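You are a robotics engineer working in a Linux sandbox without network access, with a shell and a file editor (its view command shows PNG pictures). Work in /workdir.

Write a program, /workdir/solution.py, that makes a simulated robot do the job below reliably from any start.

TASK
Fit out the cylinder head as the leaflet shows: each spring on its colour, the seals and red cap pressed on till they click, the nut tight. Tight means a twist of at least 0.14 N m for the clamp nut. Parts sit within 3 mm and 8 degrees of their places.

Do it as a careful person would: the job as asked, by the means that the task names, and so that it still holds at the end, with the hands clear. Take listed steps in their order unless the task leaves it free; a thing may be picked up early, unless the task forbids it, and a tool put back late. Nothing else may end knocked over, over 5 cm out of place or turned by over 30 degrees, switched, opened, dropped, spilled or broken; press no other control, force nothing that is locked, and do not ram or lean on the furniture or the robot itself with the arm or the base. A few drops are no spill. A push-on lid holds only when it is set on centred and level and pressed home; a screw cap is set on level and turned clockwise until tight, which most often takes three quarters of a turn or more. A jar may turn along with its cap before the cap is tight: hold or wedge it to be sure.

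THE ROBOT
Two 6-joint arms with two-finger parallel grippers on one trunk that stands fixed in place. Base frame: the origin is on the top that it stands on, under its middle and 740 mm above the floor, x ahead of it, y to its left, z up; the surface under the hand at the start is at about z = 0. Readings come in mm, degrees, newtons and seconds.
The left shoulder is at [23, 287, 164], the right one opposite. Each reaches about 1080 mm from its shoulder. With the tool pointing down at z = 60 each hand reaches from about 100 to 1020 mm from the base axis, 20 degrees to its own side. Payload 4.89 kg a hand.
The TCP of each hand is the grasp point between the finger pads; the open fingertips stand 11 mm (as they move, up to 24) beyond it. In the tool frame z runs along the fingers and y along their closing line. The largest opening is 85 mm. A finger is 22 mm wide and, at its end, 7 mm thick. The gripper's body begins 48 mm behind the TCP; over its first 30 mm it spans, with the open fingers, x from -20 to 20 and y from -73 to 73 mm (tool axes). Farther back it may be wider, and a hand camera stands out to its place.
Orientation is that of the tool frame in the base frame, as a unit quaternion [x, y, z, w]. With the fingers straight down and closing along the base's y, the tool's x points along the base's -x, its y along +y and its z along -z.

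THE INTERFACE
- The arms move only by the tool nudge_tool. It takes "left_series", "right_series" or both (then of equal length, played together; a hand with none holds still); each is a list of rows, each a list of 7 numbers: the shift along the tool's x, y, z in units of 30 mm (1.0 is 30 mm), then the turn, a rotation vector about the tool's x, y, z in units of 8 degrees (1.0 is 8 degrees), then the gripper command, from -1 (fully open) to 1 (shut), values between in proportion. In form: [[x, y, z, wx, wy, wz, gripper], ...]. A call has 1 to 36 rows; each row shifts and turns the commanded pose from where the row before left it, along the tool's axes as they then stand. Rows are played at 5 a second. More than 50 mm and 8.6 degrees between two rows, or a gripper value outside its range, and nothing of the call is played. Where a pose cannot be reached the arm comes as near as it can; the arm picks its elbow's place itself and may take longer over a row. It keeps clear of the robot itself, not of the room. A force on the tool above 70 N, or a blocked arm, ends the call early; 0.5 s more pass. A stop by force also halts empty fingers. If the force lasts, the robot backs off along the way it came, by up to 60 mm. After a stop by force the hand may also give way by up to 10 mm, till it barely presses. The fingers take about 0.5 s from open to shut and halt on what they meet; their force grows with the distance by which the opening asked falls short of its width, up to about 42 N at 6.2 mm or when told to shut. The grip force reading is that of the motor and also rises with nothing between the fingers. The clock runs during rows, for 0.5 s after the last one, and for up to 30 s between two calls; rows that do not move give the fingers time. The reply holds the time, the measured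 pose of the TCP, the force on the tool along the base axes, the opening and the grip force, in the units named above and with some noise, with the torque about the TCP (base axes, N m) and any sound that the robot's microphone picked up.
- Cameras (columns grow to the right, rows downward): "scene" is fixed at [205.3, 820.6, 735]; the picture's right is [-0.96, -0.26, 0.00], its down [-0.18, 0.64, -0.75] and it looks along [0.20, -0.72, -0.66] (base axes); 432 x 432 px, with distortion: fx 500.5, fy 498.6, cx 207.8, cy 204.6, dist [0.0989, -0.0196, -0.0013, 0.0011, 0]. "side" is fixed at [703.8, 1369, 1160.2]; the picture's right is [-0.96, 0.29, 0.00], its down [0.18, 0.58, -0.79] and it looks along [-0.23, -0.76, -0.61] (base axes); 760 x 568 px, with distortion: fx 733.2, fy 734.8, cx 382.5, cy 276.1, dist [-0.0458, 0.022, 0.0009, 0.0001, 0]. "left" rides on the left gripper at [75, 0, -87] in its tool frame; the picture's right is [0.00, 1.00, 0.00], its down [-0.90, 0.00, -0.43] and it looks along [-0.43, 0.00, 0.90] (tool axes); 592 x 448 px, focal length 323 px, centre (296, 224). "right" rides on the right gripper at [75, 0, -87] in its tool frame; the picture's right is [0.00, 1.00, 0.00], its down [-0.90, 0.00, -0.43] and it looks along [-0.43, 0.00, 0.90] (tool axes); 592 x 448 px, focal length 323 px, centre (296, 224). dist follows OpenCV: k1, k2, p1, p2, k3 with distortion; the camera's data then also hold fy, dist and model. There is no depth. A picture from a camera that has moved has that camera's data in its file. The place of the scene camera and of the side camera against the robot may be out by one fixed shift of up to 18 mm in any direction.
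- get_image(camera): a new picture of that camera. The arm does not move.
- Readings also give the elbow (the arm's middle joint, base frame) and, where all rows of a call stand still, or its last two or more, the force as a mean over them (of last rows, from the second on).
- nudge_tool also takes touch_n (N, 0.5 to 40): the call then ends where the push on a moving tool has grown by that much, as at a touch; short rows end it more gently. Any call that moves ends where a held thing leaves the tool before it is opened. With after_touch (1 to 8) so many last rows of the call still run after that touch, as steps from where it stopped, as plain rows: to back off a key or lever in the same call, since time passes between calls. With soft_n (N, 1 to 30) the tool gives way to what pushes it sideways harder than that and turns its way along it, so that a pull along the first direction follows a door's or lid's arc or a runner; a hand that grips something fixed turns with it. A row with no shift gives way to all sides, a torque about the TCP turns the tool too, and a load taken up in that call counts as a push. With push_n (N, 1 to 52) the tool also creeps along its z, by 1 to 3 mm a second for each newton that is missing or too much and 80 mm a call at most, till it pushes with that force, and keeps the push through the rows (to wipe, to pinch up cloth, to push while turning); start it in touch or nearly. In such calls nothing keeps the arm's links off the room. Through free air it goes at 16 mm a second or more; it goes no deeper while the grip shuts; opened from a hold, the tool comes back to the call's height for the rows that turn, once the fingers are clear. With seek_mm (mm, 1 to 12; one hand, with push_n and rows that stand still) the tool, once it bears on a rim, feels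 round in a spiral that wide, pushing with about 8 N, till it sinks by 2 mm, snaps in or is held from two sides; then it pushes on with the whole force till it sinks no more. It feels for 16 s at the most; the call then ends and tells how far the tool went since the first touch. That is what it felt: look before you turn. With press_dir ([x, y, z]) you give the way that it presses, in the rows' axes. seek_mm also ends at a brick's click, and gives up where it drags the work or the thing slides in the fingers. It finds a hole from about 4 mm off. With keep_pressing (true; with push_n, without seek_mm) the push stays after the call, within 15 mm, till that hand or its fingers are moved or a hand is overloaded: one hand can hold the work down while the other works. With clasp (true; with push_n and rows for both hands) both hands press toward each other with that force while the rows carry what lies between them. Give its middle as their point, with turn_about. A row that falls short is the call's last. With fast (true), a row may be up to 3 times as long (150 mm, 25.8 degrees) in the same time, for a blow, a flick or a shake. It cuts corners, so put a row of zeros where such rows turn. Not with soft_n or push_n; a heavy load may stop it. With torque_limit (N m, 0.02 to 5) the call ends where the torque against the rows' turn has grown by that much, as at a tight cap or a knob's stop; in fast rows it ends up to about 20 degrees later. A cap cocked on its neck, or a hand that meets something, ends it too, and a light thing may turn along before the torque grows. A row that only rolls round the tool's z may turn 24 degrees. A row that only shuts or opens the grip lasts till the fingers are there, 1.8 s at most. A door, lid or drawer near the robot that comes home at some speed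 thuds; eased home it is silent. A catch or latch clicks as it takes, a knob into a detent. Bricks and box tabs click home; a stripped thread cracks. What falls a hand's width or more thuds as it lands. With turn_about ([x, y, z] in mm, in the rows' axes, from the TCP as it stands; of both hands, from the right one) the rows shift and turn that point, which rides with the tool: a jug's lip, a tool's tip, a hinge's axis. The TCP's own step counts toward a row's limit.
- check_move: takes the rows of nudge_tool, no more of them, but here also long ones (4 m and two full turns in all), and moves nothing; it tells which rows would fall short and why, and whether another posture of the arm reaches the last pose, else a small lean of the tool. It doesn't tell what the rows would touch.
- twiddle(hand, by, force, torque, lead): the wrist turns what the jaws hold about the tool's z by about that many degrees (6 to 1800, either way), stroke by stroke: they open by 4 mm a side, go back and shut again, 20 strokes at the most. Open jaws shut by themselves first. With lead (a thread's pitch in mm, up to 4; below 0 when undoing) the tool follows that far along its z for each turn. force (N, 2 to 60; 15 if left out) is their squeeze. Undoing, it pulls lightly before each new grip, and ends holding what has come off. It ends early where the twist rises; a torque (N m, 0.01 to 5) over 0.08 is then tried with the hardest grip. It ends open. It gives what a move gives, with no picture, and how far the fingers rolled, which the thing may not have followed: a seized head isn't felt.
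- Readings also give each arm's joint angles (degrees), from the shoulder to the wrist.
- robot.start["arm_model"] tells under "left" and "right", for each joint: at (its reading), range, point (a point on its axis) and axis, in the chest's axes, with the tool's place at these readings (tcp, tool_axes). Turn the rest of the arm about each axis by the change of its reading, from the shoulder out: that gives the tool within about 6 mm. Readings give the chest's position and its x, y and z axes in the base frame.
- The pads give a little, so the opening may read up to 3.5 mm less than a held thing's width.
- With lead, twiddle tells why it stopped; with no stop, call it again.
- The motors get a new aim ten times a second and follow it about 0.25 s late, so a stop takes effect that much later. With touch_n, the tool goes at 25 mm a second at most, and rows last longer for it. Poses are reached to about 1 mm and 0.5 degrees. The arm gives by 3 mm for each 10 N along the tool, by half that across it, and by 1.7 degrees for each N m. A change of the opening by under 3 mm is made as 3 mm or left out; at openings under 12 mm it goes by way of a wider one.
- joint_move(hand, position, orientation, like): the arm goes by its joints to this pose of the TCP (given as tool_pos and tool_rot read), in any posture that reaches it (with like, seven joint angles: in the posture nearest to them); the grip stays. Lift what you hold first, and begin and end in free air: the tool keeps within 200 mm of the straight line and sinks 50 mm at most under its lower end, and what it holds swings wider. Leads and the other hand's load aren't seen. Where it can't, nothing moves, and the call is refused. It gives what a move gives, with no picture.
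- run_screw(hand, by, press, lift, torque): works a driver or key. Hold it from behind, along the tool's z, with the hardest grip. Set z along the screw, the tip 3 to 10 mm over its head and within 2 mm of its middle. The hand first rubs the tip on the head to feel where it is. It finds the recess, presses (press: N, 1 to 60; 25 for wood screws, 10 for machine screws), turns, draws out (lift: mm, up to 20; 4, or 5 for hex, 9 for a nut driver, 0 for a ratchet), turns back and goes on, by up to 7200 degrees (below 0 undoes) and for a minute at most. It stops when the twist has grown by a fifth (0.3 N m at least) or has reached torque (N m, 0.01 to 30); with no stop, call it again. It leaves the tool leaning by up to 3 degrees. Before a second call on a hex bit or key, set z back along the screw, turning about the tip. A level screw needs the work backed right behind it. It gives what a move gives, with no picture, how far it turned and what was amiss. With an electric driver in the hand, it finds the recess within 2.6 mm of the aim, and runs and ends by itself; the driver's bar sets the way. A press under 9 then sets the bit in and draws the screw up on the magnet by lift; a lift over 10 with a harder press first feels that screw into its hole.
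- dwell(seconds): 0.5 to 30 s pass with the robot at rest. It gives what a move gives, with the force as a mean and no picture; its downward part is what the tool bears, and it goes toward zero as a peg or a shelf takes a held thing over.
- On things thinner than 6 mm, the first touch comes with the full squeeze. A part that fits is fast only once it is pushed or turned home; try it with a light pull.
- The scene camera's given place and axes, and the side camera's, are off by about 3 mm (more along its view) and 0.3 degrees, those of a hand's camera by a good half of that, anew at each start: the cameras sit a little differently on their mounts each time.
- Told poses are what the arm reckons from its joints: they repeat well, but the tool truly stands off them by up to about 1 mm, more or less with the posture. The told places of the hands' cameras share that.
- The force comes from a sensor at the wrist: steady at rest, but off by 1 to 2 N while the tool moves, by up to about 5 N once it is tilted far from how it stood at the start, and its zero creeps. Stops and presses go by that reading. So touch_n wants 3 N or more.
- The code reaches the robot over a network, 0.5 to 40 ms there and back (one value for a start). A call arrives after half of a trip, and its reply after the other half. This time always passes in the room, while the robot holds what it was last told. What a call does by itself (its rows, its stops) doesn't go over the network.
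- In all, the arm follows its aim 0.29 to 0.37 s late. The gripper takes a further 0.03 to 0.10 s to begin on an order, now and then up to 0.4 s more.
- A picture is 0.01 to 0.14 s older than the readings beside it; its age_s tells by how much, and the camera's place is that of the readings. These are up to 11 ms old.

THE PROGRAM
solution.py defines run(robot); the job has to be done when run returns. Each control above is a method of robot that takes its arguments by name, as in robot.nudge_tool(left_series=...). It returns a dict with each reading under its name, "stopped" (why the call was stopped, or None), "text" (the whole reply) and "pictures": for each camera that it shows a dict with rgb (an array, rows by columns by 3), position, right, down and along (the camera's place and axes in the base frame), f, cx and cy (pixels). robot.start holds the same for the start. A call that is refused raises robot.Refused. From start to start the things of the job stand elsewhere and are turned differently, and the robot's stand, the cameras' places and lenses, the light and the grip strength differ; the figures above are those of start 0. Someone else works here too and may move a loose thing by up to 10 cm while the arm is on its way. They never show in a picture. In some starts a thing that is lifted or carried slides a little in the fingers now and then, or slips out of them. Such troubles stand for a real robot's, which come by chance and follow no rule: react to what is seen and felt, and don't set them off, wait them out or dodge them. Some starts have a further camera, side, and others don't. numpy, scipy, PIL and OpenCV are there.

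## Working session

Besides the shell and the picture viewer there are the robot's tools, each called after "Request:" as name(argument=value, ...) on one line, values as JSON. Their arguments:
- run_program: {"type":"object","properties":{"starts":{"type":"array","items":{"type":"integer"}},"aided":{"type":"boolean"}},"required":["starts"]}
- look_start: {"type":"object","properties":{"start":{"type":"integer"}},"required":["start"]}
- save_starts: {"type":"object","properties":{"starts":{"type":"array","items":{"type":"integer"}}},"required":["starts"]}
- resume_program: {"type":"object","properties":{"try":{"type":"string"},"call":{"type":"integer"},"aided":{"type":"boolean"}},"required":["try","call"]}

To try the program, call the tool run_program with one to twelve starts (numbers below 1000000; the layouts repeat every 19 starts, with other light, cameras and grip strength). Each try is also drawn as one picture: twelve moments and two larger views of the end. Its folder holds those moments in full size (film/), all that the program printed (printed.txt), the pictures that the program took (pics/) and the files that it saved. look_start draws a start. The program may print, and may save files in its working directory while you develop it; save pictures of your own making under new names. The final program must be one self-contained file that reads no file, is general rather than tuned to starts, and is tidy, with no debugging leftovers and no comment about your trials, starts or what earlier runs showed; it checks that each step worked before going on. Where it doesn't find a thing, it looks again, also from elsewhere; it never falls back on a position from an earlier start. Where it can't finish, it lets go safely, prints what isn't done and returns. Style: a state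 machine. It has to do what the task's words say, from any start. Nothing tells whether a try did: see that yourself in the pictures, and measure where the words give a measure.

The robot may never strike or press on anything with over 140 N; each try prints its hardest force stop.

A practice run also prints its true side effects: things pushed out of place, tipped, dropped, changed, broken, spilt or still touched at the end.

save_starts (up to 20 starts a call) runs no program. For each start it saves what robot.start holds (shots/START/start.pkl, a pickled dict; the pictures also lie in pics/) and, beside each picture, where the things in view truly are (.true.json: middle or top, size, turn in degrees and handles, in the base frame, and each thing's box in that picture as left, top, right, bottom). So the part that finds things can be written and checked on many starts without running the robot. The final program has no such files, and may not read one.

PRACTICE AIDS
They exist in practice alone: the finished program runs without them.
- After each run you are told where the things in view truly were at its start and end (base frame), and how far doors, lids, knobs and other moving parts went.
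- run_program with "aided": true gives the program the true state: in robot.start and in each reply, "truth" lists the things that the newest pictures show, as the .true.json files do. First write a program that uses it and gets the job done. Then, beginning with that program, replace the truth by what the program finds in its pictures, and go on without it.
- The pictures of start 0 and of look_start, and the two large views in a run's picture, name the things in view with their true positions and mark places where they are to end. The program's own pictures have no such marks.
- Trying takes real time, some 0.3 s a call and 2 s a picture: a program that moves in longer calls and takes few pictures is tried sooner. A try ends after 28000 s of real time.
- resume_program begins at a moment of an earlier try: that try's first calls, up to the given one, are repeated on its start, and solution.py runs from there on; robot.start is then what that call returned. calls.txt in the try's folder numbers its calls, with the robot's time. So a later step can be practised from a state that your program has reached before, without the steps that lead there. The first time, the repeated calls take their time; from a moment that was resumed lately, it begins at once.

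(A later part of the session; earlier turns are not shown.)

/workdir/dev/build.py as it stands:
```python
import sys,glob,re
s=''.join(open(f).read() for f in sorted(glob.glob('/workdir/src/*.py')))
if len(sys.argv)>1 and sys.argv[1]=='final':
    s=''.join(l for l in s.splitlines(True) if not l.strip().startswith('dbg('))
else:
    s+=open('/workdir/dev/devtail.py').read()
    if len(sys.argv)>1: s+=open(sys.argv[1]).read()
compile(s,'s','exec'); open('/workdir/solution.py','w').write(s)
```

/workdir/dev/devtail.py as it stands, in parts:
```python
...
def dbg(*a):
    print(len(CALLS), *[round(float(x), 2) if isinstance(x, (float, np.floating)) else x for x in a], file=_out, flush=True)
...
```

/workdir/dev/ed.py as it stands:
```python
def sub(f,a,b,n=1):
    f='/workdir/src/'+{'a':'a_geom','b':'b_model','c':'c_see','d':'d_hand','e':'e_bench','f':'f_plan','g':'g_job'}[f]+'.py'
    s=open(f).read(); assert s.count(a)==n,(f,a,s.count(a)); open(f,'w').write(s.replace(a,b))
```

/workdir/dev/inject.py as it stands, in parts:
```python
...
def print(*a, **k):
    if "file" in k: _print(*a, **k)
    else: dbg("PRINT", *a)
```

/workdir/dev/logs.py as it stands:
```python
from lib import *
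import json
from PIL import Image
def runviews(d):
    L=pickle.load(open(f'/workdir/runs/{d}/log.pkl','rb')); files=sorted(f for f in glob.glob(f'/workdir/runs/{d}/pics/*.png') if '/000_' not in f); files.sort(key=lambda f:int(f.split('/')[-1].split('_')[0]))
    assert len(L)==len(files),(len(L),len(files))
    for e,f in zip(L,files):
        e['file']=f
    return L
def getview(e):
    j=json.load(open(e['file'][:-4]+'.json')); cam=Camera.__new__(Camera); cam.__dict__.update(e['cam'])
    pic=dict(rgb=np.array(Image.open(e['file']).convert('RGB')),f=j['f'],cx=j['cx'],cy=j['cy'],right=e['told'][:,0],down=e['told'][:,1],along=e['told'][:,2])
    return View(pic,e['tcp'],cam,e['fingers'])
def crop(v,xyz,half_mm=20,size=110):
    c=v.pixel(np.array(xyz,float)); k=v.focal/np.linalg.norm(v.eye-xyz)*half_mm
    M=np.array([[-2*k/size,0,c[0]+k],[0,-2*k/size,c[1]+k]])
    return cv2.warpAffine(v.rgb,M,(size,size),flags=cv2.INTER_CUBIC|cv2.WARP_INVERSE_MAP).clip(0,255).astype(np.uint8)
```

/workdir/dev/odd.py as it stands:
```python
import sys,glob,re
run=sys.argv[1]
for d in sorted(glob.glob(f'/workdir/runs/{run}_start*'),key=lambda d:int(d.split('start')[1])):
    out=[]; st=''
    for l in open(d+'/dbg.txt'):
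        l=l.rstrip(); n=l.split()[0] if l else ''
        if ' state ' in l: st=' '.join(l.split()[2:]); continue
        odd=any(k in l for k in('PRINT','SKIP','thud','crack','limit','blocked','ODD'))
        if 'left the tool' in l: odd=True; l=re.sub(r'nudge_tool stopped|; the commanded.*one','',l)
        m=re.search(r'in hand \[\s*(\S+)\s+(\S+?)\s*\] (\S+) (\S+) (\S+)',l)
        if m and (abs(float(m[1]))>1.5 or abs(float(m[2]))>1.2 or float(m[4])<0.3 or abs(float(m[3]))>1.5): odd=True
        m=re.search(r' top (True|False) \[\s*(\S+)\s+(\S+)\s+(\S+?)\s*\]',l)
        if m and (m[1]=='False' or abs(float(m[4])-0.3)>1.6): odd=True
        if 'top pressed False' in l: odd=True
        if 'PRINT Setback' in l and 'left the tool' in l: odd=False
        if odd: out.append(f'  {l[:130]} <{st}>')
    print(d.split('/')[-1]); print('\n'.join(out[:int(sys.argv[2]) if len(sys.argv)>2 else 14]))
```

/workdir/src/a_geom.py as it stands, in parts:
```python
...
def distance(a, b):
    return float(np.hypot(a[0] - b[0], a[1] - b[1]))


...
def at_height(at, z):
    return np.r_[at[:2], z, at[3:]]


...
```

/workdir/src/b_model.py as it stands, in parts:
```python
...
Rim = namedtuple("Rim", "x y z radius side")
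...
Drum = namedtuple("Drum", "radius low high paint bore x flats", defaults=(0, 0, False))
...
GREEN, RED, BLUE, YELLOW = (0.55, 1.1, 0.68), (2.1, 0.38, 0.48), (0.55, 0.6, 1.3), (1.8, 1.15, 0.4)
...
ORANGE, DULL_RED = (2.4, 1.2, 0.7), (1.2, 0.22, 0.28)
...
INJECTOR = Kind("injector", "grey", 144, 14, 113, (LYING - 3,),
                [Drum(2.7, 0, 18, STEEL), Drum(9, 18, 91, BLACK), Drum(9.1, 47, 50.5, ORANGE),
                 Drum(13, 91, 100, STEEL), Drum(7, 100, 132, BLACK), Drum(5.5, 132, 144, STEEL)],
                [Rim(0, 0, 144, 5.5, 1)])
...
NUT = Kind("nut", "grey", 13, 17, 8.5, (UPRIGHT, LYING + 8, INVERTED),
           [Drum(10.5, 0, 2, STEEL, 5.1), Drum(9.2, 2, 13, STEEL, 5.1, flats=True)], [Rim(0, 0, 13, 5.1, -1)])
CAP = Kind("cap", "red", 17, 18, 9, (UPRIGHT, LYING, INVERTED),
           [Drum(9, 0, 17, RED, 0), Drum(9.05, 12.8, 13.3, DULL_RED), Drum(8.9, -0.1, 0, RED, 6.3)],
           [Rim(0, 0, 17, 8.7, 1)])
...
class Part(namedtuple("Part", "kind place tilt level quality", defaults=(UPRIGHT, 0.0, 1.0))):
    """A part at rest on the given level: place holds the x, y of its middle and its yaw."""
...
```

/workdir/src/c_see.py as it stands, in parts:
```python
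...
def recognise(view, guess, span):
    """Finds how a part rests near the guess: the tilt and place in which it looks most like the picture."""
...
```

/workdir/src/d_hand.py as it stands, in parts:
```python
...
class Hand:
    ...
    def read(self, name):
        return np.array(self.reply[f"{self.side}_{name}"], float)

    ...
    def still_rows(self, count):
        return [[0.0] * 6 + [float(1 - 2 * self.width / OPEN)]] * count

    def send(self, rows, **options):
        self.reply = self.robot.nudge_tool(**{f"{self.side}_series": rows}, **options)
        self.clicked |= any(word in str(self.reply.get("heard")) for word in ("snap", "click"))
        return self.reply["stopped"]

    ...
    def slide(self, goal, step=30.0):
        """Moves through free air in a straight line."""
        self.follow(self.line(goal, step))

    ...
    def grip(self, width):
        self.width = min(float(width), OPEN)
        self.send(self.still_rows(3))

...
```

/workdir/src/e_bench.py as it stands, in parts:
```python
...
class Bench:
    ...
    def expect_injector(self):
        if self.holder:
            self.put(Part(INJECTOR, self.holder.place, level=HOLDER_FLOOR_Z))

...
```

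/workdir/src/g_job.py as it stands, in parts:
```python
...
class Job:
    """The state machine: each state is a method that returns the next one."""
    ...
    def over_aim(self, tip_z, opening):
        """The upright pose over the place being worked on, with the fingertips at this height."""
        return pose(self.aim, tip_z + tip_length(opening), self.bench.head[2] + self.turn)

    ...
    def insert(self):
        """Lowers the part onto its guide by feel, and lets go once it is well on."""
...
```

View /workdir/dev/v.png

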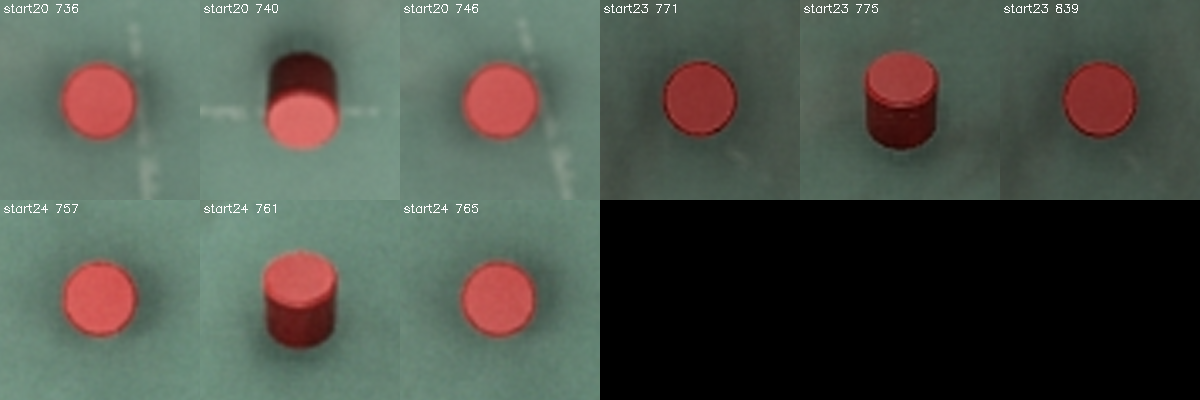

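```bash
cd /workdir/dev; cat > /tmp/t.py <<'E'
import sys,re; sys.path.insert(0,'/workdir/dev')
from logs import *
cases=[]
for d in sorted(glob.glob('/workdir/runs/0[23]*_start*')):
    try: T=open(d+'/dbg.txt').read().splitlines()
    except: continue
    d=d.split('/')[-1]
    if int(d[:3])<25: continue
    st=''; L=None
    for l in T:
        if ' state ' in l: st=l.split()[-1]
        m=re.match(r'(\d+) recognised (\d+) \[(.*?)\] (\S+)',l)
        if m and st=='cap':
            L=L or runviews(d); e=min(L,key=lambda e:abs(e['n']-int(m[1])))
            xy=np.array(m[3].split(),float)[:2]
            tr=[t for t in e['truth'] or [] if t['name']=='injector cap']
            cases.append((d,e,xy,round(tr[0]['tilt']) if tr else 0))
print(len(cases))
from collections import Counter; print(Counter(c[3] for c in cases))
variants={'old':CAP.drums,
 'a':[Drum(9,0,16.4,RED),Drum(8.2,0,17,RED),Drum(9.02,16.3,16.5,DULL_RED),Drum(9.05,12.8,13.3,DULL_RED),Drum(8.9,-0.1,0,RED,6.3)],
 'b':[Drum(9,0,16.8,RED),Drum(8.3,0,17,RED),Drum(8.98,16.7,16.9,(0.8,0.15,0.2)),Drum(9.05,12.8,13.3,DULL_RED),Drum(8.9,-0.1,0,RED,6.3)]}
for d,e,xy,tilt in cases:
    v=getview(e); row=[]
    for name,dr in variants.items():
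        k=CAP._replace(drums=dr); 
        q=[recognise(v,Part(k._replace(rests=(t,)),np.r_[xy,0.]),8).quality for t in (0,90,180)]
        row.append(np.round(q,2))
    print(d,e['n'],tilt,round(distance(v.eye,xy)),*row)
E
python /tmp/t.py
```

```text
45
Counter({0: 42, 90: 3})
025_start1 685 0 8 [0.48 0.59 0.4 ] [0.75 0.62 0.4 ] [0.78 0.61 0.4 ]
025_start1 688 0 164 [0.88 0.77 0.7 ] [0.84 0.77 0.7 ] [0.8  0.75 0.7 ]
025_start1 693 0 8 [0.47 0.63 0.4 ] [0.74 0.64 0.4 ] [0.77 0.64 0.4 ]
025_start1 696 0 162 [0.89 0.76 0.71] [0.9  0.75 0.71] [0.89 0.73 0.71]
025_start1 720 0 76 [0.9  0.76 0.7 ] [0.89 0.76 0.7 ] [0.88 0.76 0.7 ]
025_start14 728 0 77 [0.93 0.78 0.73] [0.92 0.79 0.73] [0.91 0.78 0.73]
025_start16 676 0 76 [0.94 0.8  0.73] [0.9  0.8  0.73] [0.88 0.8  0.73]
025_start17 850 0 74 [0.91 0.75 0.71] [0.91 0.76 0.71] [0.9  0.75 0.71]
025_start2 664 0 75 [0.9  0.73 0.7 ] [0.92 0.74 0.7 ] [0.92 0.73 0.7 ]
025_start9 862 0 79 [0.94 0.76 0.73] [0.94 0.77 0.73] [0.92 0.77 0.73]
026_start10 754 0 74 [0.93 0.78 0.73] [0.91 0.78 0.72] [0.89 0.78 0.73]
029_start12 1085 0 9 [0.51 0.6  0.4 ] [0.77 0.6  0.4 ] [0.8 0.6 0.4]
029_start12 1094 0 73 [0.84 0.7  0.66] [0.9  0.7  0.66] [0.91 0.7  0.66]
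029_start12 1150 0 8 [0.47 0.6  0.4 ] [0.73 0.61 0.4 ] [0.76 0.61 0.4 ]
029_start12 1154 0 180 [0.89 0.77 0.71] [0.9  0.78 0.71] [0.88 0.74 0.71]
029_start12 1227 0 78 [0.88 0.72 0.68] [0.92 0.73 0.68] [0.92 0.73 0.68]
029_start12 1246 90 78 [0.7  0.88 0.56] [0.7  0.89 0.56] [0.7  0.89 0.56]
029_start12 1250 90 181 [0.77 0.83 0.61] [0.75 0.82 0.61] [0.71 0.8  0.61]
029_start12 1277 0 80 [0.87 0.72 0.68] [0.91 0.72 0.68] [0.91 0.71 0.68]
029_start12 1297 0 78 [0.62 0.55 0.8 ] [0.54 0.55 0.8 ] [0.53 0.55 0.8 ]
029_start12 1302 0 177 [0.71 0.58 0.87] [0.65 0.56 0.88] [0.64 0.54 0.87]
029_start12 1342 90 185 [0.79 0.83 0.62] [0.76 0.82 0.62] [0.73 0.78 0.62]
029_start12 1372 0 79 [0.87 0.75 0.69] [0.9  0.76 0.68] [0.9  0.75 0.68]
032_start19 794 0 77 [0.87 0.73 0.68] [0.88 0.73 0.68] [0.88 0.73 0.69]
032_start20 736 0 7 [0.43 0.58 0.39] [0.64 0.6  0.39] [0.67 0.61 0.39]
032_start20 740 0 166 [0.9  0.75 0.71] [0.88 0.74 0.71] [0.86 0.71 0.71]
032_start20 746 0 5 [0.42 0.57 0.41] [0.59 0.57 0.41] [0.63 0.58 0.41]
032_start20 750 0 167 [0.89 0.74 0.7 ] [0.88 0.72 0.71] [0.85 0.72 0.7 ]
032_start20 778 0 74 [0.93 0.77 0.73] [0.89 0.78 0.72] [0.87 0.77 0.73]
032_start21 783 0 77 [0.89 0.73 0.69] [0.93 0.74 0.69] [0.93 0.73 0.69]
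032_start22 902 0 74 [0.9  0.75 0.68] [0.91 0.76 0.68] [0.9  0.75 0.68]
032_start23 771 0 7 [0.51 0.6  0.39] [0.81 0.62 0.39] [0.83 0.61 0.39]
032_start23 775 0 178 [0.9  0.78 0.72] [0.89 0.78 0.73] [0.87 0.74 0.72]
032_start23 839 0 7 [0.53 0.62 0.4 ] [0.79 0.62 0.4 ] [0.81 0.62 0.4 ]
032_start23 843 0 178 [0.91 0.8  0.73] [0.88 0.79 0.73] [0.84 0.76 0.73]
032_start23 933 0 77 [0.86 0.73 0.66] [0.9  0.74 0.66] [0.91 0.74 0.67]
032_start24 757 0 9 [0.46 0.57 0.43] [0.67 0.58 0.43] [0.71 0.57 0.43]
032_start24 761 0 180 [0.9  0.76 0.73] [0.87 0.76 0.73] [0.83 0.72 0.73]
032_start24 765 0 9 [0.45 0.59 0.42] [0.65 0.59 0.42] [0.7  0.59 0.42]
032_start24 769 0 180 [0.89 0.74 0.72] [0.86 0.74 0.73] [0.83 0.71 0.72]
032_start24 800 0 79 [0.92 0.77 0.73] [0.89 0.78 0.73] [0.87 0.77 0.73]
032_start25 842 0 76 [0.92 0.77 0.72] [0.91 0.77 0.72] [0.9  0.77 0.72]
032_start26 773 0 75 [0.83 0.71 0.68] [0.86 0.72 0.68] [0.86 0.71 0.68]
032_start27 714 0 74 [0.92 0.77 0.73] [0.91 0.77 0.72] [0.89 0.77 0.73]
032_start28 958 0 78 [0.94 0.77 0.72] [0.92 0.77 0.72] [0.91 0.77 0.72]
```

```bash
cd /workdir/dev; python - <<'E'
from ed import sub
sub('b','''           [Drum(9, 0, 17, RED, 0), Drum(9.05, 12.8, 13.3, DULL_RED), Drum(8.9, -0.1, 0, RED, 6.3)],
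           [Rim(0, 0, 17, 8.7, 1)])''','''           [Drum(9, 0, 16.8, RED), Drum(8.3, 0, 17, RED), Drum(8.98, 16.7, 16.9, DARK_RED),
            Drum(9.05, 12.8, 13.3, DULL_RED), Drum(8.9, -0.1, 0, RED, 6.3)], [Rim(0, 0, 17, 8.7, 1)])''')
sub('b','''ORANGE, DULL_RED = (2.4, 1.2, 0.7), (1.2, 0.22, 0.28)''','''ORANGE, DULL_RED, DARK_RED = (2.4, 1.2, 0.7), (1.2, 0.22, 0.28), (0.8, 0.15, 0.2)''')
E
cd ..; python dev/build.py
```

```text
(no output)
```

Request:
run_program(starts=[29,30,31,32,33,34,35,36,37])

```text
start 29: the program ran to its end; ended at 1198 s after 782 calls; force stops 0; side effects: none; picture: runs/033_start29/film.png
truly, at the start (base frame, mm): inlet spring middle [333.0, 68.0, 22.0], turned -15.0 degrees; valve retainer middle [394.0, 274.0, 6.0], turned -37.0 degrees; inlet spring middle [469.0, 35.0, 22.0], turned -170.0 degrees; valve retainer middle [342.0, 378.0, 6.0], turned 112.0 degrees; exhaust spring middle [324.0, 187.0, 22.0], turned 177.0 degrees; valve retainer middle [398.0, 31.0, 6.0], turned 66.0 degrees; exhaust spring middle [126.0, -48.0, 22.0], turned -41.0 degrees; valve retainer middle [211.0, 245.0, 6.0], turned 169.0 degrees; pencil injector middle [450.0, -290.0, 76.0], turned -90.0 degrees; injector clamp middle [286.0, -289.0, 5.0], turned 116.0 degrees; stem seal middle [402.0, -232.0, 8.0], turned -129.0 degrees; stem seal middle [391.0, -503.0, 8.0], turned 68.0 degrees; stem seal middle [168.0, -257.0, 8.0], turned 36.0 degrees; stem seal middle [445.0, -451.0, 8.0], turned 151.0 degrees; clamp nut middle [256.0, -160.0, 7.0], turned 43.0 degrees; injector cap middle [520.0, -332.0, 9.0], turned -13.0 degrees
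truly, at the end (base frame, mm): inlet spring middle [338.0, -65.0, 82.0], turned 74.0 degrees; valve retainer middle [338.0, -135.0, 104.0], turned -38.0 degrees; inlet spring middle [402.0, -65.0, 82.0], turned -105.0 degrees; valve retainer middle [402.0, -136.0, 104.0], turned 98.0 degrees; exhaust spring middle [402.0, -136.0, 82.0], turned -165.0 degrees; valve retainer middle [402.0, -65.0, 104.0], turned 157.0 degrees; exhaust spring middle [338.0, -135.0, 82.0], turned -63.0 degrees; valve retainer middle [338.0, -65.0, 104.0], turned -167.0 degrees; pencil injector middle [370.0, -100.0, 82.0], turned -90.0 degrees; injector clamp middle [339.0, -101.0, 115.0], turned -90.0 degrees; stem seal middle [338.0, -135.0, 77.0], turned 105.0 degrees; stem seal middle [338.0, -65.0, 77.0], turned 17.0 degrees; stem seal middle [402.0, -135.0, 77.0], turned 176.0 degrees; clamp nut middle [308.0, -100.0, 127.0], turned 21.0 degrees; injector cap middle [370.0, -100.0, 151.0], turned 1.0 degrees; parts carton middle [710.0, 580.0, 35.0], turned -93.0 degrees

start 30: the program ran to its end; ended at 1339 s after 913 calls; force stops 0; side effects: none; picture: runs/033_start30/film.png
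truly, at the start (base frame, mm): inlet spring middle [352.0, 171.0, 22.0], turned 146.0 degrees; valve retainer middle [419.0, 427.0, 6.0], turned 163.0 degrees; inlet spring middle [204.0, 237.0, 22.0], turned 171.0 degrees; valve retainer middle [341.0, 339.0, 6.0], turned 38.0 degrees; exhaust spring middle [238.0, 472.0, 22.0], turned -34.0 degrees; valve retainer middle [316.0, 246.0, 6.0], turned -54.0 degrees; exhaust spring middle [363.0, 486.0, 22.0], turned 77.0 degrees; valve retainer middle [424.0, 262.0, 6.0], turned -168.0 degrees; pencil injector middle [450.0, -190.0, 76.0], turned -90.0 degrees; injector clamp middle [322.0, -119.0, 5.0], turned 91.0 degrees; stem seal middle [237.0, -332.0, 8.0], turned 144.0 degrees; stem seal middle [350.0, -214.0, 8.0], turned -74.0 degrees; stem seal middle [196.0, -102.0, 8.0], turned -75.0 degrees; clamp nut middle [545.0, -234.0, 7.0], turned 19.0 degrees; injector cap middle [229.0, -415.0, 9.0], turned -70.0 degrees; leaflet middle [609.0, 130.0, 133.0], turned -99.0 degrees
truly, at the end (base frame, mm): inlet spring middle [402.0, 34.0, 82.0], turned 165.0 degrees; valve retainer middle [401.0, -36.0, 104.0], turned 134.0 degrees; inlet spring middle [338.0, 34.0, 82.0], turned -166.0 degrees; valve retainer middle [337.0, 34.0, 104.0], turned 22.0 degrees; exhaust spring middle [401.0, -36.0, 82.0], turned -90.0 degrees; valve retainer middle [402.0, 34.0, 104.0], turned -51.0 degrees; exhaust spring middle [337.0, -36.0, 82.0], turned 32.0 degrees; valve retainer middle [337.0, -36.0, 104.0], turned -168.0 degrees; pencil injector middle [369.0, -1.0, 82.0], turned -107.0 degrees; injector clamp middle [339.0, -1.0, 115.0], turned -90.0 degrees; stem seal middle [337.0, -36.0, 77.0], turned 143.0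 degrees; stem seal middle [338.0, 34.0, 77.0], turned -78.0 degrees; stem seal middle [401.0, -36.0, 77.0], turned -106.0 degrees; clamp nut middle [308.0, -1.0, 127.0], turned 17.0 degrees; injector cap middle [369.0, -1.0, 151.0], turned -53.0 degrees; parts carton middle [720.0, -660.0, 35.0], turned -85.0 degrees
Setback: the fingers did not close on the blue spring

start 31: the program ran to its end; ended at 1095 s after 860 calls; force stops 0; side effects: none; picture: runs/033_start31/film.png
truly, at the start (base frame, mm): inlet spring middle [507.0, 145.0, 22.0], turned 30.0 degrees; valve retainer middle [280.0, 209.0, 6.0], turned -39.0 degrees; inlet spring middle [208.0, 202.0, 22.0], turned 7.0 degrees; valve retainer middle [159.0, 65.0, 6.0], turned 71.0 degrees; exhaust spring middle [404.0, 81.0, 22.0], turned 44.0 degrees; valve retainer middle [505.0, 8.0, 6.0], turned 115.0 degrees; exhaust spring middle [387.0, 421.0, 22.0], turned 132.0 degrees; valve retainer middle [243.0, 45.0, 6.0], turned 143.0 degrees; pencil injector middle [450.0, -290.0, 76.0], turned -90.0 degrees; injector clamp middle [522.0, -292.0, 5.0], turned 38.0 degrees; stem seal middle [324.0, -219.0, 8.0], turned -170.0 degrees; stem seal middle [322.0, -455.0, 8.0], turned -159.0 degrees; stem seal middle [254.0, -338.0, 8.0], turned -92.0 degrees; stem seal middle [314.0, -371.0, 8.0], turned -121.0 degrees; clamp nut middle [215.0, -178.0, 7.0], turned -143.0 degrees; injector cap middle [221.0, -237.0, 9.0], turned 75.0 degrees
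truly, at the end (base frame, mm): inlet spring middle [338.0, -66.0, 82.0], turned 52.0 degrees; valve retainer middle [338.0, -136.0, 104.0], turned -21.0 degrees; inlet spring middle [402.0, -66.0, 82.0], turned 35.0 degrees; valve retainer middle [338.0, -66.0, 104.0], turned 131.0 degrees; exhaust spring middle [402.0, -136.0, 82.0], turned 75.0 degrees; valve retainer middle [401.0, -66.0, 104.0], turned 117.0 degrees; exhaust spring middle [338.0, -136.0, 82.0], turned 114.0 degrees; valve retainer middle [402.0, -136.0, 104.0], turned -177.0 degrees; pencil injector middle [370.0, -101.0, 82.0], turned -82.0 degrees; injector clamp middle [340.0, -101.0, 115.0], turned -90.0 degrees; stem seal middle [402.0, -66.0, 77.0], turned 106.0 degrees; stem seal middle [401.0, -136.0, 77.0], turned -111.0 degrees; stem seal middle [338.0, -66.0, 77.0], turned -64.0 degrees; stem seal middle [337.0, -136.0, 77.0], turned -103.0 degrees; clamp nut middle [307.0, -101.0, 127.0], turned -163.0 degrees; injector cap middle [370.0, -101.0, 151.0], turned 32.0 degrees

start 32: the program ran to its end; ended at 1366 s after 920 calls; force stops 0; side effects: none; picture: runs/033_start32/film.png
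truly, at the start (base frame, mm): inlet spring middle [242.0, 179.0, 22.0], turned 105.0 degrees; valve retainer middle [66.0, 115.0, 6.0], turned 159.0 degrees; inlet spring middle [117.0, -26.0, 22.0], turned -86.0 degrees; valve retainer middle [334.0, 335.0, 6.0], turned 177.0 degrees; exhaust spring middle [421.0, 143.0, 22.0], turned -46.0 degrees; valve retainer middle [355.0, 189.0, 6.0], turned -72.0 degrees; exhaust spring middle [283.0, 262.0, 22.0], turned -8.0 degrees; valve retainer middle [462.0, 414.0, 6.0], turned -159.0 degrees; pencil injector middle [350.0, -190.0, 76.0], turned -90.0 degrees; injector clamp middle [315.0, -310.0, 5.0], turned 174.0 degrees; stem seal middle [270.0, -407.0, 8.0], turned 86.0 degrees; stem seal middle [69.0, -120.0, 8.0], turned -179.0 degrees; stem seal middle [121.0, -108.0, 8.0], turned 17.0 degrees; stem seal middle [178.0, -310.0, 8.0], turned 108.0 degrees; clamp nut middle [192.0, -232.0, 7.0], turned -143.0 degrees; injector cap middle [415.0, -89.0, 9.0], turned -13.0 degrees
truly, at the end (base frame, mm): inlet spring middle [238.0, 35.0, 82.0], turned 132.0 degrees; valve retainer middle [302.0, -35.0, 104.0], turned -145.0 degrees; inlet spring middle [302.0, 35.0, 82.0], turned -95.0 degrees; valve retainer middle [237.0, 35.0, 104.0], turned 162.0 degrees; exhaust spring middle [238.0, -36.0, 82.0], turned 15.0 degrees; valve retainer middle [302.0, 35.0, 104.0], turned -51.0 degrees; exhaust spring middle [302.0, -35.0, 82.0], turned -4.0 degrees; valve retainer middle [238.0, -36.0, 104.0], turned 175.0 degrees; pencil injector middle [270.0, 0.0, 82.0], turned -53.0 degrees; injector clamp middle [239.0, 0.0, 115.0], turned -90.0 degrees; stem seal middle [238.0, -35.0, 77.0], turned 122.0 degrees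; stem seal middle [238.0, 35.0, 77.0], turned 113.0 degrees; stem seal middle [302.0, 35.0, 77.0], turned -33.0 degrees; stem seal middle [302.0, -35.0, 77.0], turned 118.0 degrees; clamp nut middle [208.0, 0.0, 127.0], turned -162.0 degrees; injector cap middle [270.0, 0.0, 151.0], turned -26.0 degrees
Setback: stopped in row 6 (left hand): the held thing left the tool
Setback: stopped in row 6 (right hand): the held thing left the tool

start 33: the program ran to its end; ended at 1131 s after 765 calls; force stops 0; side effects: none; picture: runs/033_start33/film.png
truly, at the start (base frame, mm): inlet spring middle [454.0, -233.0, 22.0], turned 88.0 degrees; valve retainer middle [403.0, 284.0, 6.0], turned -82.0 degrees; inlet spring middle [175.0, 59.0, 22.0], turned 105.0 degrees; valve retainer middle [226.0, 214.0, 6.0], turned 19.0 degrees; exhaust spring middle [499.0, 166.0, 22.0], turned 110.0 degrees; valve retainer middle [326.0, 169.0, 6.0], turned 111.0 degrees; exhaust spring middle [316.0, 404.0, 22.0], turned -137.0 degrees; valve retainer middle [92.0, 79.0, 6.0], turned -3.0 degrees; pencil injector middle [400.0, -290.0, 76.0], turned -90.0 degrees; injector clamp middle [501.0, -342.0, 5.0], turned -132.0 degrees; stem seal middle [264.0, -235.0, 8.0], turned -148.0 degrees; stem seal middle [371.0, -465.0, 8.0], turned -96.0 degrees; stem seal middle [251.0, -336.0, 8.0], turned -23.0 degrees; stem seal middle [379.0, -361.0, 8.0], turned 2.0 degrees; clamp nut middle [323.0, -275.0, 7.0], turned 105.0 degrees; injector cap middle [303.0, -472.0, 9.0], turned 93.0 degrees
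truly, at the end (base frame, mm): inlet spring middle [351.0, -65.0, 82.0], turned 89.0 degrees; valve retainer middle [288.0, -136.0, 104.0], turned -87.0 degrees; inlet spring middle [287.0, -65.0, 82.0], turned 151.0 degrees; valve retainer middle [288.0, -65.0, 104.0], turned 43.0 degrees; exhaust spring middle [287.0, -135.0, 82.0], turned 128.0 degrees; valve retainer middle [352.0, -134.0, 104.0], turned 131.0 degrees; exhaust spring middle [351.0, -134.0, 82.0], turned -167.0 degrees; valve retainer middle [351.0, -65.0, 104.0], turned 74.0 degrees; pencil injector middle [319.0, -100.0, 82.0], turned -88.0 degrees; injector clamp middle [290.0, -100.0, 115.0], turned -90.0 degrees; stem seal middle [352.0, -135.0, 77.0], turned -67.0 degrees; stem seal middle [288.0, -135.0, 77.0], turned 53.0 degrees; clamp nut middle [257.0, -100.0, 127.0], turned 138.0 degrees; injector cap middle [319.0, -100.0, 151.0], turned 145.0 degrees; parts carton middle [660.0, 580.0, 35.0], turned -93.0 degrees

start 34: the program ran to its end; ended at 1181 s after 806 calls; force stops 0; side effects: none; picture: runs/033_start34/film.png
truly, at the start (base frame, mm): inlet spring middle [424.0, 143.0, 22.0], turned -152.0 degrees; valve retainer middle [193.0, 22.0, 6.0], turned -174.0 degrees; inlet spring middle [120.0, 237.0, 22.0], turned 96.0 degrees; valve retainer middle [460.0, 246.0, 6.0], turned 45.0 degrees; exhaust spring middle [193.0, -71.0, 22.0], turned -179.0 degrees; valve retainer middle [195.0, 344.0, 6.0], turned 45.0 degrees; exhaust spring middle [364.0, 184.0, 22.0], turned 109.0 degrees; valve retainer middle [204.0, 151.0, 6.0], turned -70.0 degrees; pencil injector middle [450.0, -190.0, 76.0], turned -90.0 degrees; injector clamp middle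 [560.0, -58.0, 5.0], turned -49.0 degrees; stem seal middle [449.0, -392.0, 8.0], turned 53.0 degrees; stem seal middle [399.0, -406.0, 8.0], turned 153.0 degrees; stem seal middle [428.0, -255.0, 8.0], turned 175.0 degrees; stem seal middle [261.0, -112.0, 8.0], turned 91.0 degrees; clamp nut middle [377.0, -270.0, 7.0], turned -24.0 degrees; injector cap middle [186.0, -226.0, 9.0], turned -93.0 degrees
truly, at the end (base frame, mm): inlet spring middle [402.0, 34.0, 82.0], turned -84.0 degrees; valve retainer middle [338.0, -35.0, 104.0], turned -113.0 degrees; inlet spring middle [338.0, 34.0, 82.0], turned 80.0 degrees; valve retainer middle [402.0, 34.0, 104.0], turned 53.0 degrees; exhaust spring middle [402.0, -35.0, 82.0], turned 134.0 degrees; valve retainer middle [338.0, 34.0, 104.0], turned 58.0 degrees; exhaust spring middle [338.0, -35.0, 82.0], turned 127.0 degrees; valve retainer middle [402.0, -35.0, 104.0], turned -37.0 degrees; pencil injector middle [370.0, 0.0, 82.0], turned -106.0 degrees; injector clamp middle [339.0, -1.0, 115.0], turned -90.0 degrees; stem seal middle [338.0, 35.0, 77.0], turned 73.0 degrees; stem seal middle [402.0, -35.0, 77.0], turned 179.0 degrees; stem seal middle [338.0, -35.0, 77.0], turned -138.0 degrees; stem seal middle [402.0, 35.0, 77.0], turned 66.0 degrees; clamp nut middle [308.0, 0.0, 127.0], turned -39.0 degrees; injector cap middle [370.0, 0.0, 151.0], turned -114.0 degrees

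start 35: the program ran to its end; ended at 1164 s after 826 calls; force stops 0; side effects: none; picture: runs/033_start35/film.png
truly, at the start (base frame, mm): inlet spring middle [375.0, 339.0, 22.0], turned -53.0 degrees; valve retainer middle [251.0, 193.0, 6.0], turned 49.0 degrees; inlet spring middle [267.0, 259.0, 22.0], turned 142.0 degrees; valve retainer middle [169.0, 121.0, 6.0], turned -166.0 degrees; exhaust spring middle [152.0, 226.0, 22.0], turned -60.0 degrees; valve retainer middle [227.0, 79.0, 6.0], turned -41.0 degrees; exhaust spring middle [445.0, 228.0, 22.0], turned 114.0 degrees; valve retainer middle [542.0, 164.0, 6.0], turned 83.0 degrees; pencil injector middle [450.0, -190.0, 76.0], turned -90.0 degrees; injector clamp middle [196.0, -406.0, 5.0], turned 106.0 degrees; stem seal middle [502.0, -107.0, 8.0], turned -28.0 degrees; stem seal middle [215.0, -61.0, 8.0], turned 110.0 degrees; stem seal middle [560.0, -150.0, 8.0], turned 87.0 degrees; stem seal middle [215.0, -251.0, 8.0], turned -170.0 degrees; clamp nut middle [418.0, -144.0, 7.0], turned 91.0 degrees; injector cap middle [439.0, -294.0, 9.0], turned 71.0 degrees
truly, at the end (base frame, mm): inlet spring middle [402.0, 34.0, 82.0], turned -71.0 degrees; valve retainer middle [402.0, 34.0, 104.0], turned 71.0 degrees; inlet spring middle [338.0, 33.0, 82.0], turned 142.0 degrees; valve retainer middle [338.0, 33.0, 104.0], turned -114.0 degrees; exhaust spring middle [338.0, -37.0, 82.0], turned -51.0 degrees; valve retainer middle [403.0, -36.0, 104.0], turned -9.0 degrees; exhaust spring middle [402.0, -36.0, 82.0], turned 115.0 degrees; valve retainer middle [338.0, -36.0, 104.0], turned 103.0 degrees; pencil injector middle [370.0, -1.0, 82.0], turned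 -98.0 degrees; injector clamp middle [340.0, -1.0, 115.0], turned -90.0 degrees; stem seal middle [402.0, -36.0, 77.0], turned -36.0 degrees; stem seal middle [402.0, 34.0, 77.0], turned 75.0 degrees; stem seal middle [338.0, -36.0, 77.0], turned 105.0 degrees; stem seal middle [338.0, 34.0, 77.0], turned -178.0 degrees; clamp nut middle [308.0, -1.0, 127.0], turned -39.0 degrees; injector cap middle [370.0, -1.0, 151.0], turned 72.0 degrees

start 36: the program ran to its end; ended at 1228 s after 981 calls; force stops 0; side effects: none; picture: runs/033_start36/film.png
truly, at the start (base frame, mm): inlet spring middle [356.0, 138.0, 22.0], turned -65.0 degrees; valve retainer middle [191.0, 298.0, 6.0], turned -67.0 degrees; inlet spring middle [257.0, 295.0, 22.0], turned -151.0 degrees; exhaust spring middle [72.0, 292.0, 22.0], turned -148.0 degrees; valve retainer middle [295.0, 363.0, 6.0], turned 161.0 degrees; exhaust spring middle [328.0, 257.0, 22.0], turned -122.0 degrees; valve retainer middle [230.0, 151.0, 6.0], turned -26.0 degrees; pencil injector middle [350.0, -190.0, 76.0], turned -90.0 degrees; injector clamp middle [532.0, -190.0, 5.0], turned -142.0 degrees; stem seal middle [133.0, -107.0, 8.0], turned 158.0 degrees; stem seal middle [315.0, -336.0, 8.0], turned -173.0 degrees; stem seal middle [270.0, -209.0, 8.0], turned 163.0 degrees; stem seal middle [438.0, -93.0, 8.0], turned 136.0 degrees; clamp nut middle [88.0, -39.0, 7.0], turned 135.0 degrees; injector cap middle [426.0, -360.0, 9.0], turned 142.0 degrees; leaflet middle [513.0, 179.0, 133.0], turned -94.0 degrees
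truly, at the end (base frame, mm): inlet spring middle [302.0, 34.0, 82.0], turned 14.0 degrees; valve retainer middle [302.0, 34.0, 104.0], turned -59.0 degrees; inlet spring middle [238.0, 34.0, 82.0], turned 167.0 degrees; valve retainer middle [302.0, -36.0, 104.0], turned -58.0 degrees; exhaust spring middle [238.0, -36.0, 82.0], turned -132.0 degrees; valve retainer middle [238.0, -36.0, 104.0], turned 132.0 degrees; exhaust spring middle [302.0, -36.0, 82.0], turned -108.0 degrees; valve retainer middle [238.0, 35.0, 104.0], turned 44.0 degrees; pencil injector middle [270.0, 0.0, 82.0], turned -105.0 degrees; injector clamp middle [239.0, 0.0, 115.0], turned -89.0 degrees; stem seal middle [238.0, -35.0, 77.0], turned 112.0 degrees; stem seal middle [302.0, 35.0, 77.0], turned -154.0 degrees; stem seal middle [238.0, 35.0, 77.0], turned 102.0 degrees; stem seal middle [302.0, -35.0, 77.0], turned 106.0 degrees; clamp nut middle [208.0, 0.0, 127.0], turned -39.0 degrees; injector cap middle [270.0, 0.0, 151.0], turned 156.0 degrees

start 37: the program ran to its end; ended at 1255 s after 919 calls; force stops 0; side effects: none; picture: runs/033_start37/film.png
truly, at the start (base frame, mm): inlet spring middle [172.0, 142.0, 22.0], turned -38.0 degrees; valve retainer middle [252.0, -131.0, 6.0], turned -48.0 degrees; inlet spring middle [297.0, 168.0, 22.0], turned -137.0 degrees; valve retainer middle [309.0, 341.0, 6.0], turned -69.0 degrees; exhaust spring middle [-59.0, 140.0, 22.0], turned 157.0 degrees; valve retainer middle [295.0, 223.0, 6.0], turned 0.0 degrees; exhaust spring middle [229.0, 270.0, 22.0], turned 6.0 degrees; valve retainer middle [58.0, 142.0, 6.0], turned -148.0 degrees; pencil injector middle [250.0, -190.0, 76.0], turned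 -90.0 degrees; injector clamp middle [340.0, -255.0, 5.0], turned 103.0 degrees; stem seal middle [42.0, -157.0, 8.0], turned 57.0 degrees; stem seal middle [295.0, -455.0, 8.0], turned 151.0 degrees; stem seal middle [303.0, -115.0, 8.0], turned -26.0 degrees; stem seal middle [313.0, -187.0, 8.0], turned -32.0 degrees; clamp nut middle [308.0, -37.0, 7.0], turned -179.0 degrees; leaflet middle [492.0, 168.0, 133.0], turned -99.0 degrees
truly, at the end (base frame, mm): inlet spring middle [200.0, 34.0, 82.0], turned 35.0 degrees; valve retainer middle [200.0, 34.0, 104.0], turned -14.0 degrees; inlet spring middle [137.0, 33.0, 82.0], turned -88.0 degrees; valve retainer middle [201.0, -36.0, 104.0], turned -80.0 degrees; exhaust spring middle [137.0, -36.0, 82.0], turned -120.0 degrees; valve retainer middle [137.0, 33.0, 104.0], turned 10.0 degrees; exhaust spring middle [201.0, -36.0, 82.0], turned -22.0 degrees; valve retainer middle [137.0, -37.0, 104.0], turned -92.0 degrees; pencil injector middle [169.0, -1.0, 82.0], turned -112.0 degrees; injector clamp middle [139.0, -1.0, 115.0], turned -90.0 degrees; stem seal middle [201.0, -36.0, 77.0], turned -2.0 degrees; stem seal middle [137.0, -36.0, 77.0], turned -176.0 degrees; stem seal middle [201.0, 34.0, 77.0], turned -23.0 degrees; stem seal middle [137.0, 34.0, 77.0], turned -88.0 degrees; clamp nut middle [107.0, -1.0, 127.0], turned 121.0 degrees; injector cap middle [169.0, 0.0, 151.0], turned -180.0 degrees
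```

```bash
cd /workdir; python dev/brief.py 033 300; python dev/odd.py 033 | cut -c1-200 | grep -v "^$"; ls start0/pics; grep -l leaflet shots/*/pics/*.true.json | head -30
```

```text
033_start29 DONE put_d
033_start30 DONE put_d <351 pick: the fingers did not close on the blue spring> searc put_d
033_start31 DONE put_d
033_start32 DONE put_d 
  413 SLIP pick searc 
  625 SLIP pick searc 659:stray 6 105 [401.3 76.55 163.5 ] 232.94 0.11 689:stray 6 0 [349.87 -190.59 88.5 ] 0.0 0.27 put_d
033_start33 DONE put_d
033_start34 DONE put_d
033_start35 DONE put_d
033_start36 DONE put_d
033_start37 DONE put_d
033_start29
033_start30
  351 PRINT Setback: the fingers did not close on the blue spring <pick blue spring>
033_start31
033_start32
  413    stopped:  in row 6 (left hand): the held thing left the tool [419.9, 142.6, 104.4] [430.3, -520.0, 340.6] <pick yellow spring>
  625    stopped:  in row 6 (right hand): the held thing left the tool [428.7, 519.7, 340.3] [350.6, -189.5, 197.7] <pick injector>
033_start33
033_start34
033_start35
033_start36
033_start37
000_left.json
000_left.png
000_right.json
000_right.png
000_scene.json
000_scene.png
000_side.json
000_side.png
shots/18/pics/000_left.true.json
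shots/18/pics/000_right.true.json
shots/18/pics/000_scene.true.json
shots/18/pics/000_side.true.json
```

View /workdir/start0/pics/000_left.png

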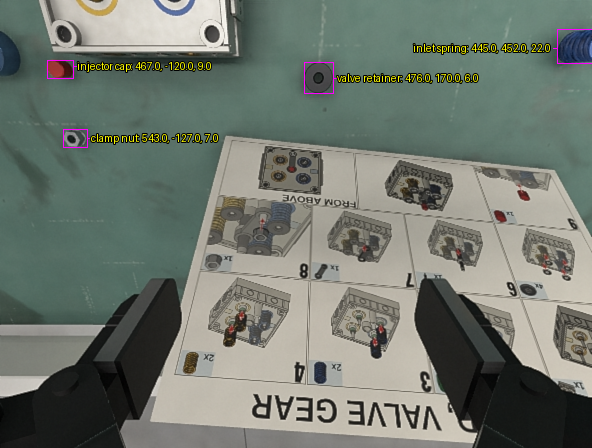

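```bash
cd /workdir; cat > dev/stats.py <<'E'
import sys,glob,re,numpy as np
from collections import defaultdict
np.set_printoptions(precision=1,suppress=True,linewidth=200)
S=defaultdict(list)
for run in sys.argv[1:]:
  for d in sorted(glob.glob(f'/workdir/runs/{run}_start*')):
    kind=''; last=None; tag=d.split('/')[-1]
    for l in open(d+'/dbg.txt'):
        w=l.split()
        if ' state ' in l: kind=' '.join(w[3:]); st=w[2]; continue
        v=[np.array(x.split(),float) for x in re.findall(r'\[([-\d\.\se\+]*?)\]',l) if x.strip()]
        if w[1] in('felt','sought'): S[kind,w[1]].append((v[0],tag,w[0]))
        elif w[1]=='top' and w[2]!='pressed': S[kind,'top'].append((v[0],tag,w[0]))
        elif w[1]=='top': S[kind,'pressed'].append((v[0],tag,w[0]))
        elif w[1]=='neck': S[kind,'neck'].append((np.r_[v[0],float(l.split(']')[1].split()[0])],tag,w[0]))
        elif w[1]=='pushed' and st!='insert': S[kind,'force '+st].append((np.r_[float(w[2]),v[0][2]],tag,w[0]))
        elif w[1]=='head': S[kind,'share'].append((np.r_[float(w[-1])*10],tag,w[0]))
        elif w[1]=='injector' and w[2]=='top': S[kind,'injtop'].append((v[0][:2] if v else np.r_[99,99],tag,w[0]))
        elif w[1]=='twiddled': S[kind,'tw '+' '.join(l.split(']')[1].split()[:4])].append((v[0][2:3],tag,w[0]))
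        elif w[1]=='recognised': S[kind,'rec'].append((np.r_[float(w[-1])*10],tag,w[0]))
for k,L in S.items():
    a=np.array([x[0] for x in L]); print(k,len(a),'min',a.min(0),'med',np.median(a,0),'max',a.max(0))
E
python dev/stats.py 032 033; grep -h twiddled runs/033_start3[0-2]/dbg.txt | cut -c1-250
```

```text
('seal', 'rec') 106 min [6.5] med [8.8] max [9.2]
('seal', 'share') 76 min [6.4] med [7.8] max [9.3]
('seal', 'felt') 76 min [-0.7 -0.8 -3.2] med [ 0.   0.1 24. ] max [ 0.7  0.8 25.3]
('seal', 'sought') 51 min [-1.  -1.1 -1.8] med [-0.2  0.  -0.1] max [0.9 0.9 0.4]
('seal', 'neck') 66 min [-1.1 -0.5 -0.7 13.9] med [ 0.  -0.   0.2 14.4] max [ 0.9  0.5  0.7 14.9]
('seal', 'force press_seal') 122 min [20.  16.1] med [20.  20.6] max [40.  34.7]
('blue spring', 'rec') 46 min [7.8] med [8.8] max [9.]
('blue spring', 'share') 38 min [6.1] med [7.9] max [9.5]
('blue spring', 'felt') 38 min [-0.7 -1.1 -0.5] med [ 0.3 -0.1 -0.1] max [0.9 0.6 2.7]
('blue spring', 'top') 38 min [-0.5 -1.  -0.2] med [ 0.1 -0.2  0.1] max [0.8 0.5 0.5]
('yellow spring', 'rec') 58 min [7.8] med [8.6] max [8.9]
('yellow spring', 'share') 38 min [5.3] med [7.1] max [9.2]
('yellow spring', 'felt') 38 min [-0.4 -0.9 -0.6] med [ 0.3 -0.3 -0.2] max [0.7 0.5 0.5]
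('yellow spring', 'top') 38 min [-0.8 -0.8 -0.4] med [ 0.2 -0.2  0.1] max [1.  0.4 0.3]
('retainer', 'rec') 87 min [6.] med [7.9] max [9.2]
('retainer', 'share') 76 min [4.5] med [6.2] max [8.4]
('retainer', 'felt') 76 min [-0.5 -0.6 -0.5] med [ 0.3 -0.1  1.1] max [0.8 0.6 5.4]
('retainer', 'top') 76 min [-0.8 -1.1 -0.6] med [ 0.1 -0.2  0. ] max [0.8 0.6 0.4]
('injector', 'share') 19 min [7.4] med [8.1] max [8.3]
('injector', 'felt') 19 min [-0.5 -0.8 -0.3] med [ 0.6  0.1 -0.1] max [1.1 1.  0.3]
('injector', 'top') 19 min [-0.3 -0.4 -0.7] med [ 0.2  0.1 -0.5] max [ 1.3  0.8 -0.1]
('clamp', 'rec') 23 min [6.7] med [7.6] max [8.2]
('clamp', 'share') 19 min [5.9] med [6.5] max [7.]
('clamp', 'injtop') 19 min [-0.8 -0.5] med [-0.2 -0.2] max [0.4 0.4]
('clamp', 'felt') 19 min [-1.1 -0.9 -0.5] med [0.1 0.1 0. ] max [0.8 0.7 3.8]
('clamp', 'top') 19 min [-0.5 -0.7 -1.1] med [-0.   0.1 -0.7] max [ 0.5  0.8 -0.3]
('nut', 'rec') 22 min [8.3] med [8.9] max [9.3]
('nut', 'share') 19 min [4.] med [4.3] max [4.5]
('nut', 'felt') 19 min [-0.2 -0.3 -1.5] med [ 0.1 -0.1  0. ] max [0.8 0.8 5.4]
('nut', 'tw None 720.0 25.9') 15 min [147.5] med [151.9] max [154.7]
('nut', 'tw the twist at the') 19 min [149.4] med [150.2] max [150.9]
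('nut', 'top') 19 min [-0.5 -0.5 -0.4] med [-0.  -0.1 -0.2] max [1.  0.5 0.1]
('cap', 'rec') 38 min [5.6] med [8.9] max [9.4]
('cap', 'share') 19 min [5.7] med [6.4] max [7.]
('cap', 'injtop') 19 min [-0.8 -0.5] med [-0.2 -0.1] max [0.1 0.5]
('cap', 'felt') 19 min [-0.6 -0.2 -1.3] med [0.3 0.1 0. ] max [0.8 0.4 8.8]
('cap', 'sought') 4 min [-1.3 -0.4 -2.3] med [-1.  -0.2 -0.1] max [0.2 0.  0.1]
('cap', 'top') 19 min [-0.6 -0.4 -0.6] med [0.4 0.  0.6] max [1.  0.7 1.2]
('cap', 'force check_seat') 25 min [20.  15.7] med [20.  19.5] max [30.  28.9]
('cap', 'pressed') 19 min [-0.8 -0.7 -0.8] med [ 0.3  0.1 -0.4] max [1.  0.6 0.6]
('nut', 'tw None 720.0 26.0') 36 min [147.7] med [151.7] max [155.6]
('nut', 'tw None 720.0 26.5') 3 min [148.] med [151.3] max [155.4]
('nut', 'tw None 720.0 26.1') 3 min [149.2] med [151.7] max [154.]
('retainer', 'sought') 2 min [-0.8 -0.6  0. ] med [-0.8 -0.5  0.3] max [-0.8 -0.5  0.6]
('clamp', 'sought') 2 min [-2.6 -1.3  2.5] med [-2.5 -0.8  2.9] max [-2.4 -0.3  3.3]
('nut', 'sought') 2 min [-1.2 -2.2 -1. ] med [-0.4 -1.1 -0.5] max [ 0.4  0.1 -0.1]
806 twiddled [307.8   -0.8  153.9   -0.46  -0.11] None 720.0 26.0
808 twiddled [307.9   -0.8  152.9   -0.23   0.8 ] None 720.0 26.0
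810 twiddled [307.8   -1.2  150.1    0.     0.46] None 720.0 26.0
812 twiddled [306.7   -0.6  149.7  -13.21   0.03] the twist at the wrist rose to the torque asked for 9.0 26.5
663 twiddled [ 307.5  -101.2   154.5    -0.8    -0.12] None 720.0 26.0
665 twiddled [ 308.1  -101.1   151.7    -0.58   -0.8 ] None 720.0 26.0
667 twiddled [ 307.8  -100.8   148.9     0.34   -0.69] None 720.0 26.0
669 twiddled [ 307.4  -100.6   149.9   -11.82    0.01] the twist at the wrist rose to the torque asked for 9.0 26.0
862 twiddled [208.    -0.   154.6    0.34  -0.8 ] None 720.0 25.9
864 twiddled [207.2    0.2  152.1    0.57  -1.14] None 720.0 25.9
866 twiddled [207.9    0.2  147.5    0.23  -0.12] None 720.0 25.9
868 twiddled [207.9    0.1  150.4  -10.44   0.09] the twist at the wrist rose to the torque asked for 8.0 26.2
```

```bash
cd /workdir/dev; python - <<'E'
from ed import sub
sub('g','''        self.searched = False
        return self.fasten if self.on_head else self.choose
''','''        if self.steps and self.steps[0].kind is INJECTOR and not self.on_head:
            self.bench.expect_injector()
        self.searched = False
        return self.fasten if self.on_head else self.choose
''')
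E
cat > takeoff.py <<'E'

SEEN = set()
_init, _fasten, _check = Job.__init__, Job.fasten, Job.check_seat
def init(self, robot):
    _init(self, robot)
    keep = [0, 4, 8, 12, 13, 14, 15]
    self.steps = [self.steps[i] for i in keep]
def fasten(self):
    k = self.steps[0].kind
    if k.name not in SEEN and k is not NUT:
        SEEN.add(k.name); dbg("ODD forced take_off", k.name)
        return self.take_off
    return _fasten(self)
def check_seat(self):
    k = self.steps[0].kind
    if k is NUT:
        hand = self.hand
        at = self.over_aim(self.steps[0].home_z + 6, NUT.width)
        if "n" in SEEN:
            at = at_height(hand.at, at[2])
            hand.slide(at); hand.grip(0)
            for sign in (1, -1):
                for i in range(5):
                    hand.send([[0, 0, 0, 0, 0, sign * 0.03, 1]] + hand.still_rows(3))
                    dbg("ODD twist", hand.at[3], hand.read("ft_torque").tolist(), hand.read("opening"))
                    if abs(hand.read("ft_torque")[2]) > 0.19: break
                if sign == 1:
                    hand.grip(27); hand.grip(0)
            hand.grip(27)
        else:
            SEEN.add("n"); dbg("ODD forced take_off nut")
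            return self.take_off
    return _check(self)
Job.__init__, Job.fasten, Job.check_seat = init, fasten, check_seat
E
cd ..; python dev/build.py dev/takeoff.py; grep -B3 -A8 "sought" runs/03[23]_start*/dbg.txt | grep -A8 "insert clamp" | cut -c1-170
```

```text
runs/032_start28/dbg.txt-887 state insert clamp
runs/032_start28/dbg.txt-895 felt [-1.09  0.32  3.2 ] [-1.3 -0.5 -0.6]
runs/032_start28/dbg.txt-896    pushed 10 [ 4.1 -6.4  8.5] [ 334.9 -101.3  138.7] 17.6
runs/032_start28/dbg.txt:897 sought [-2.41 -1.31  2.54] [ 6.4 -5.2 -1.2]
runs/032_start28/dbg.txt-900 state fasten clamp
runs/032_start28/dbg.txt-900 state check_seat clamp
runs/032_start28/dbg.txt-904 top True [ 0.51 -0.13 -0.5 ] 0.0
runs/032_start28/dbg.txt-905 state choose nut
runs/032_start28/dbg.txt-905 state inspect nut
```

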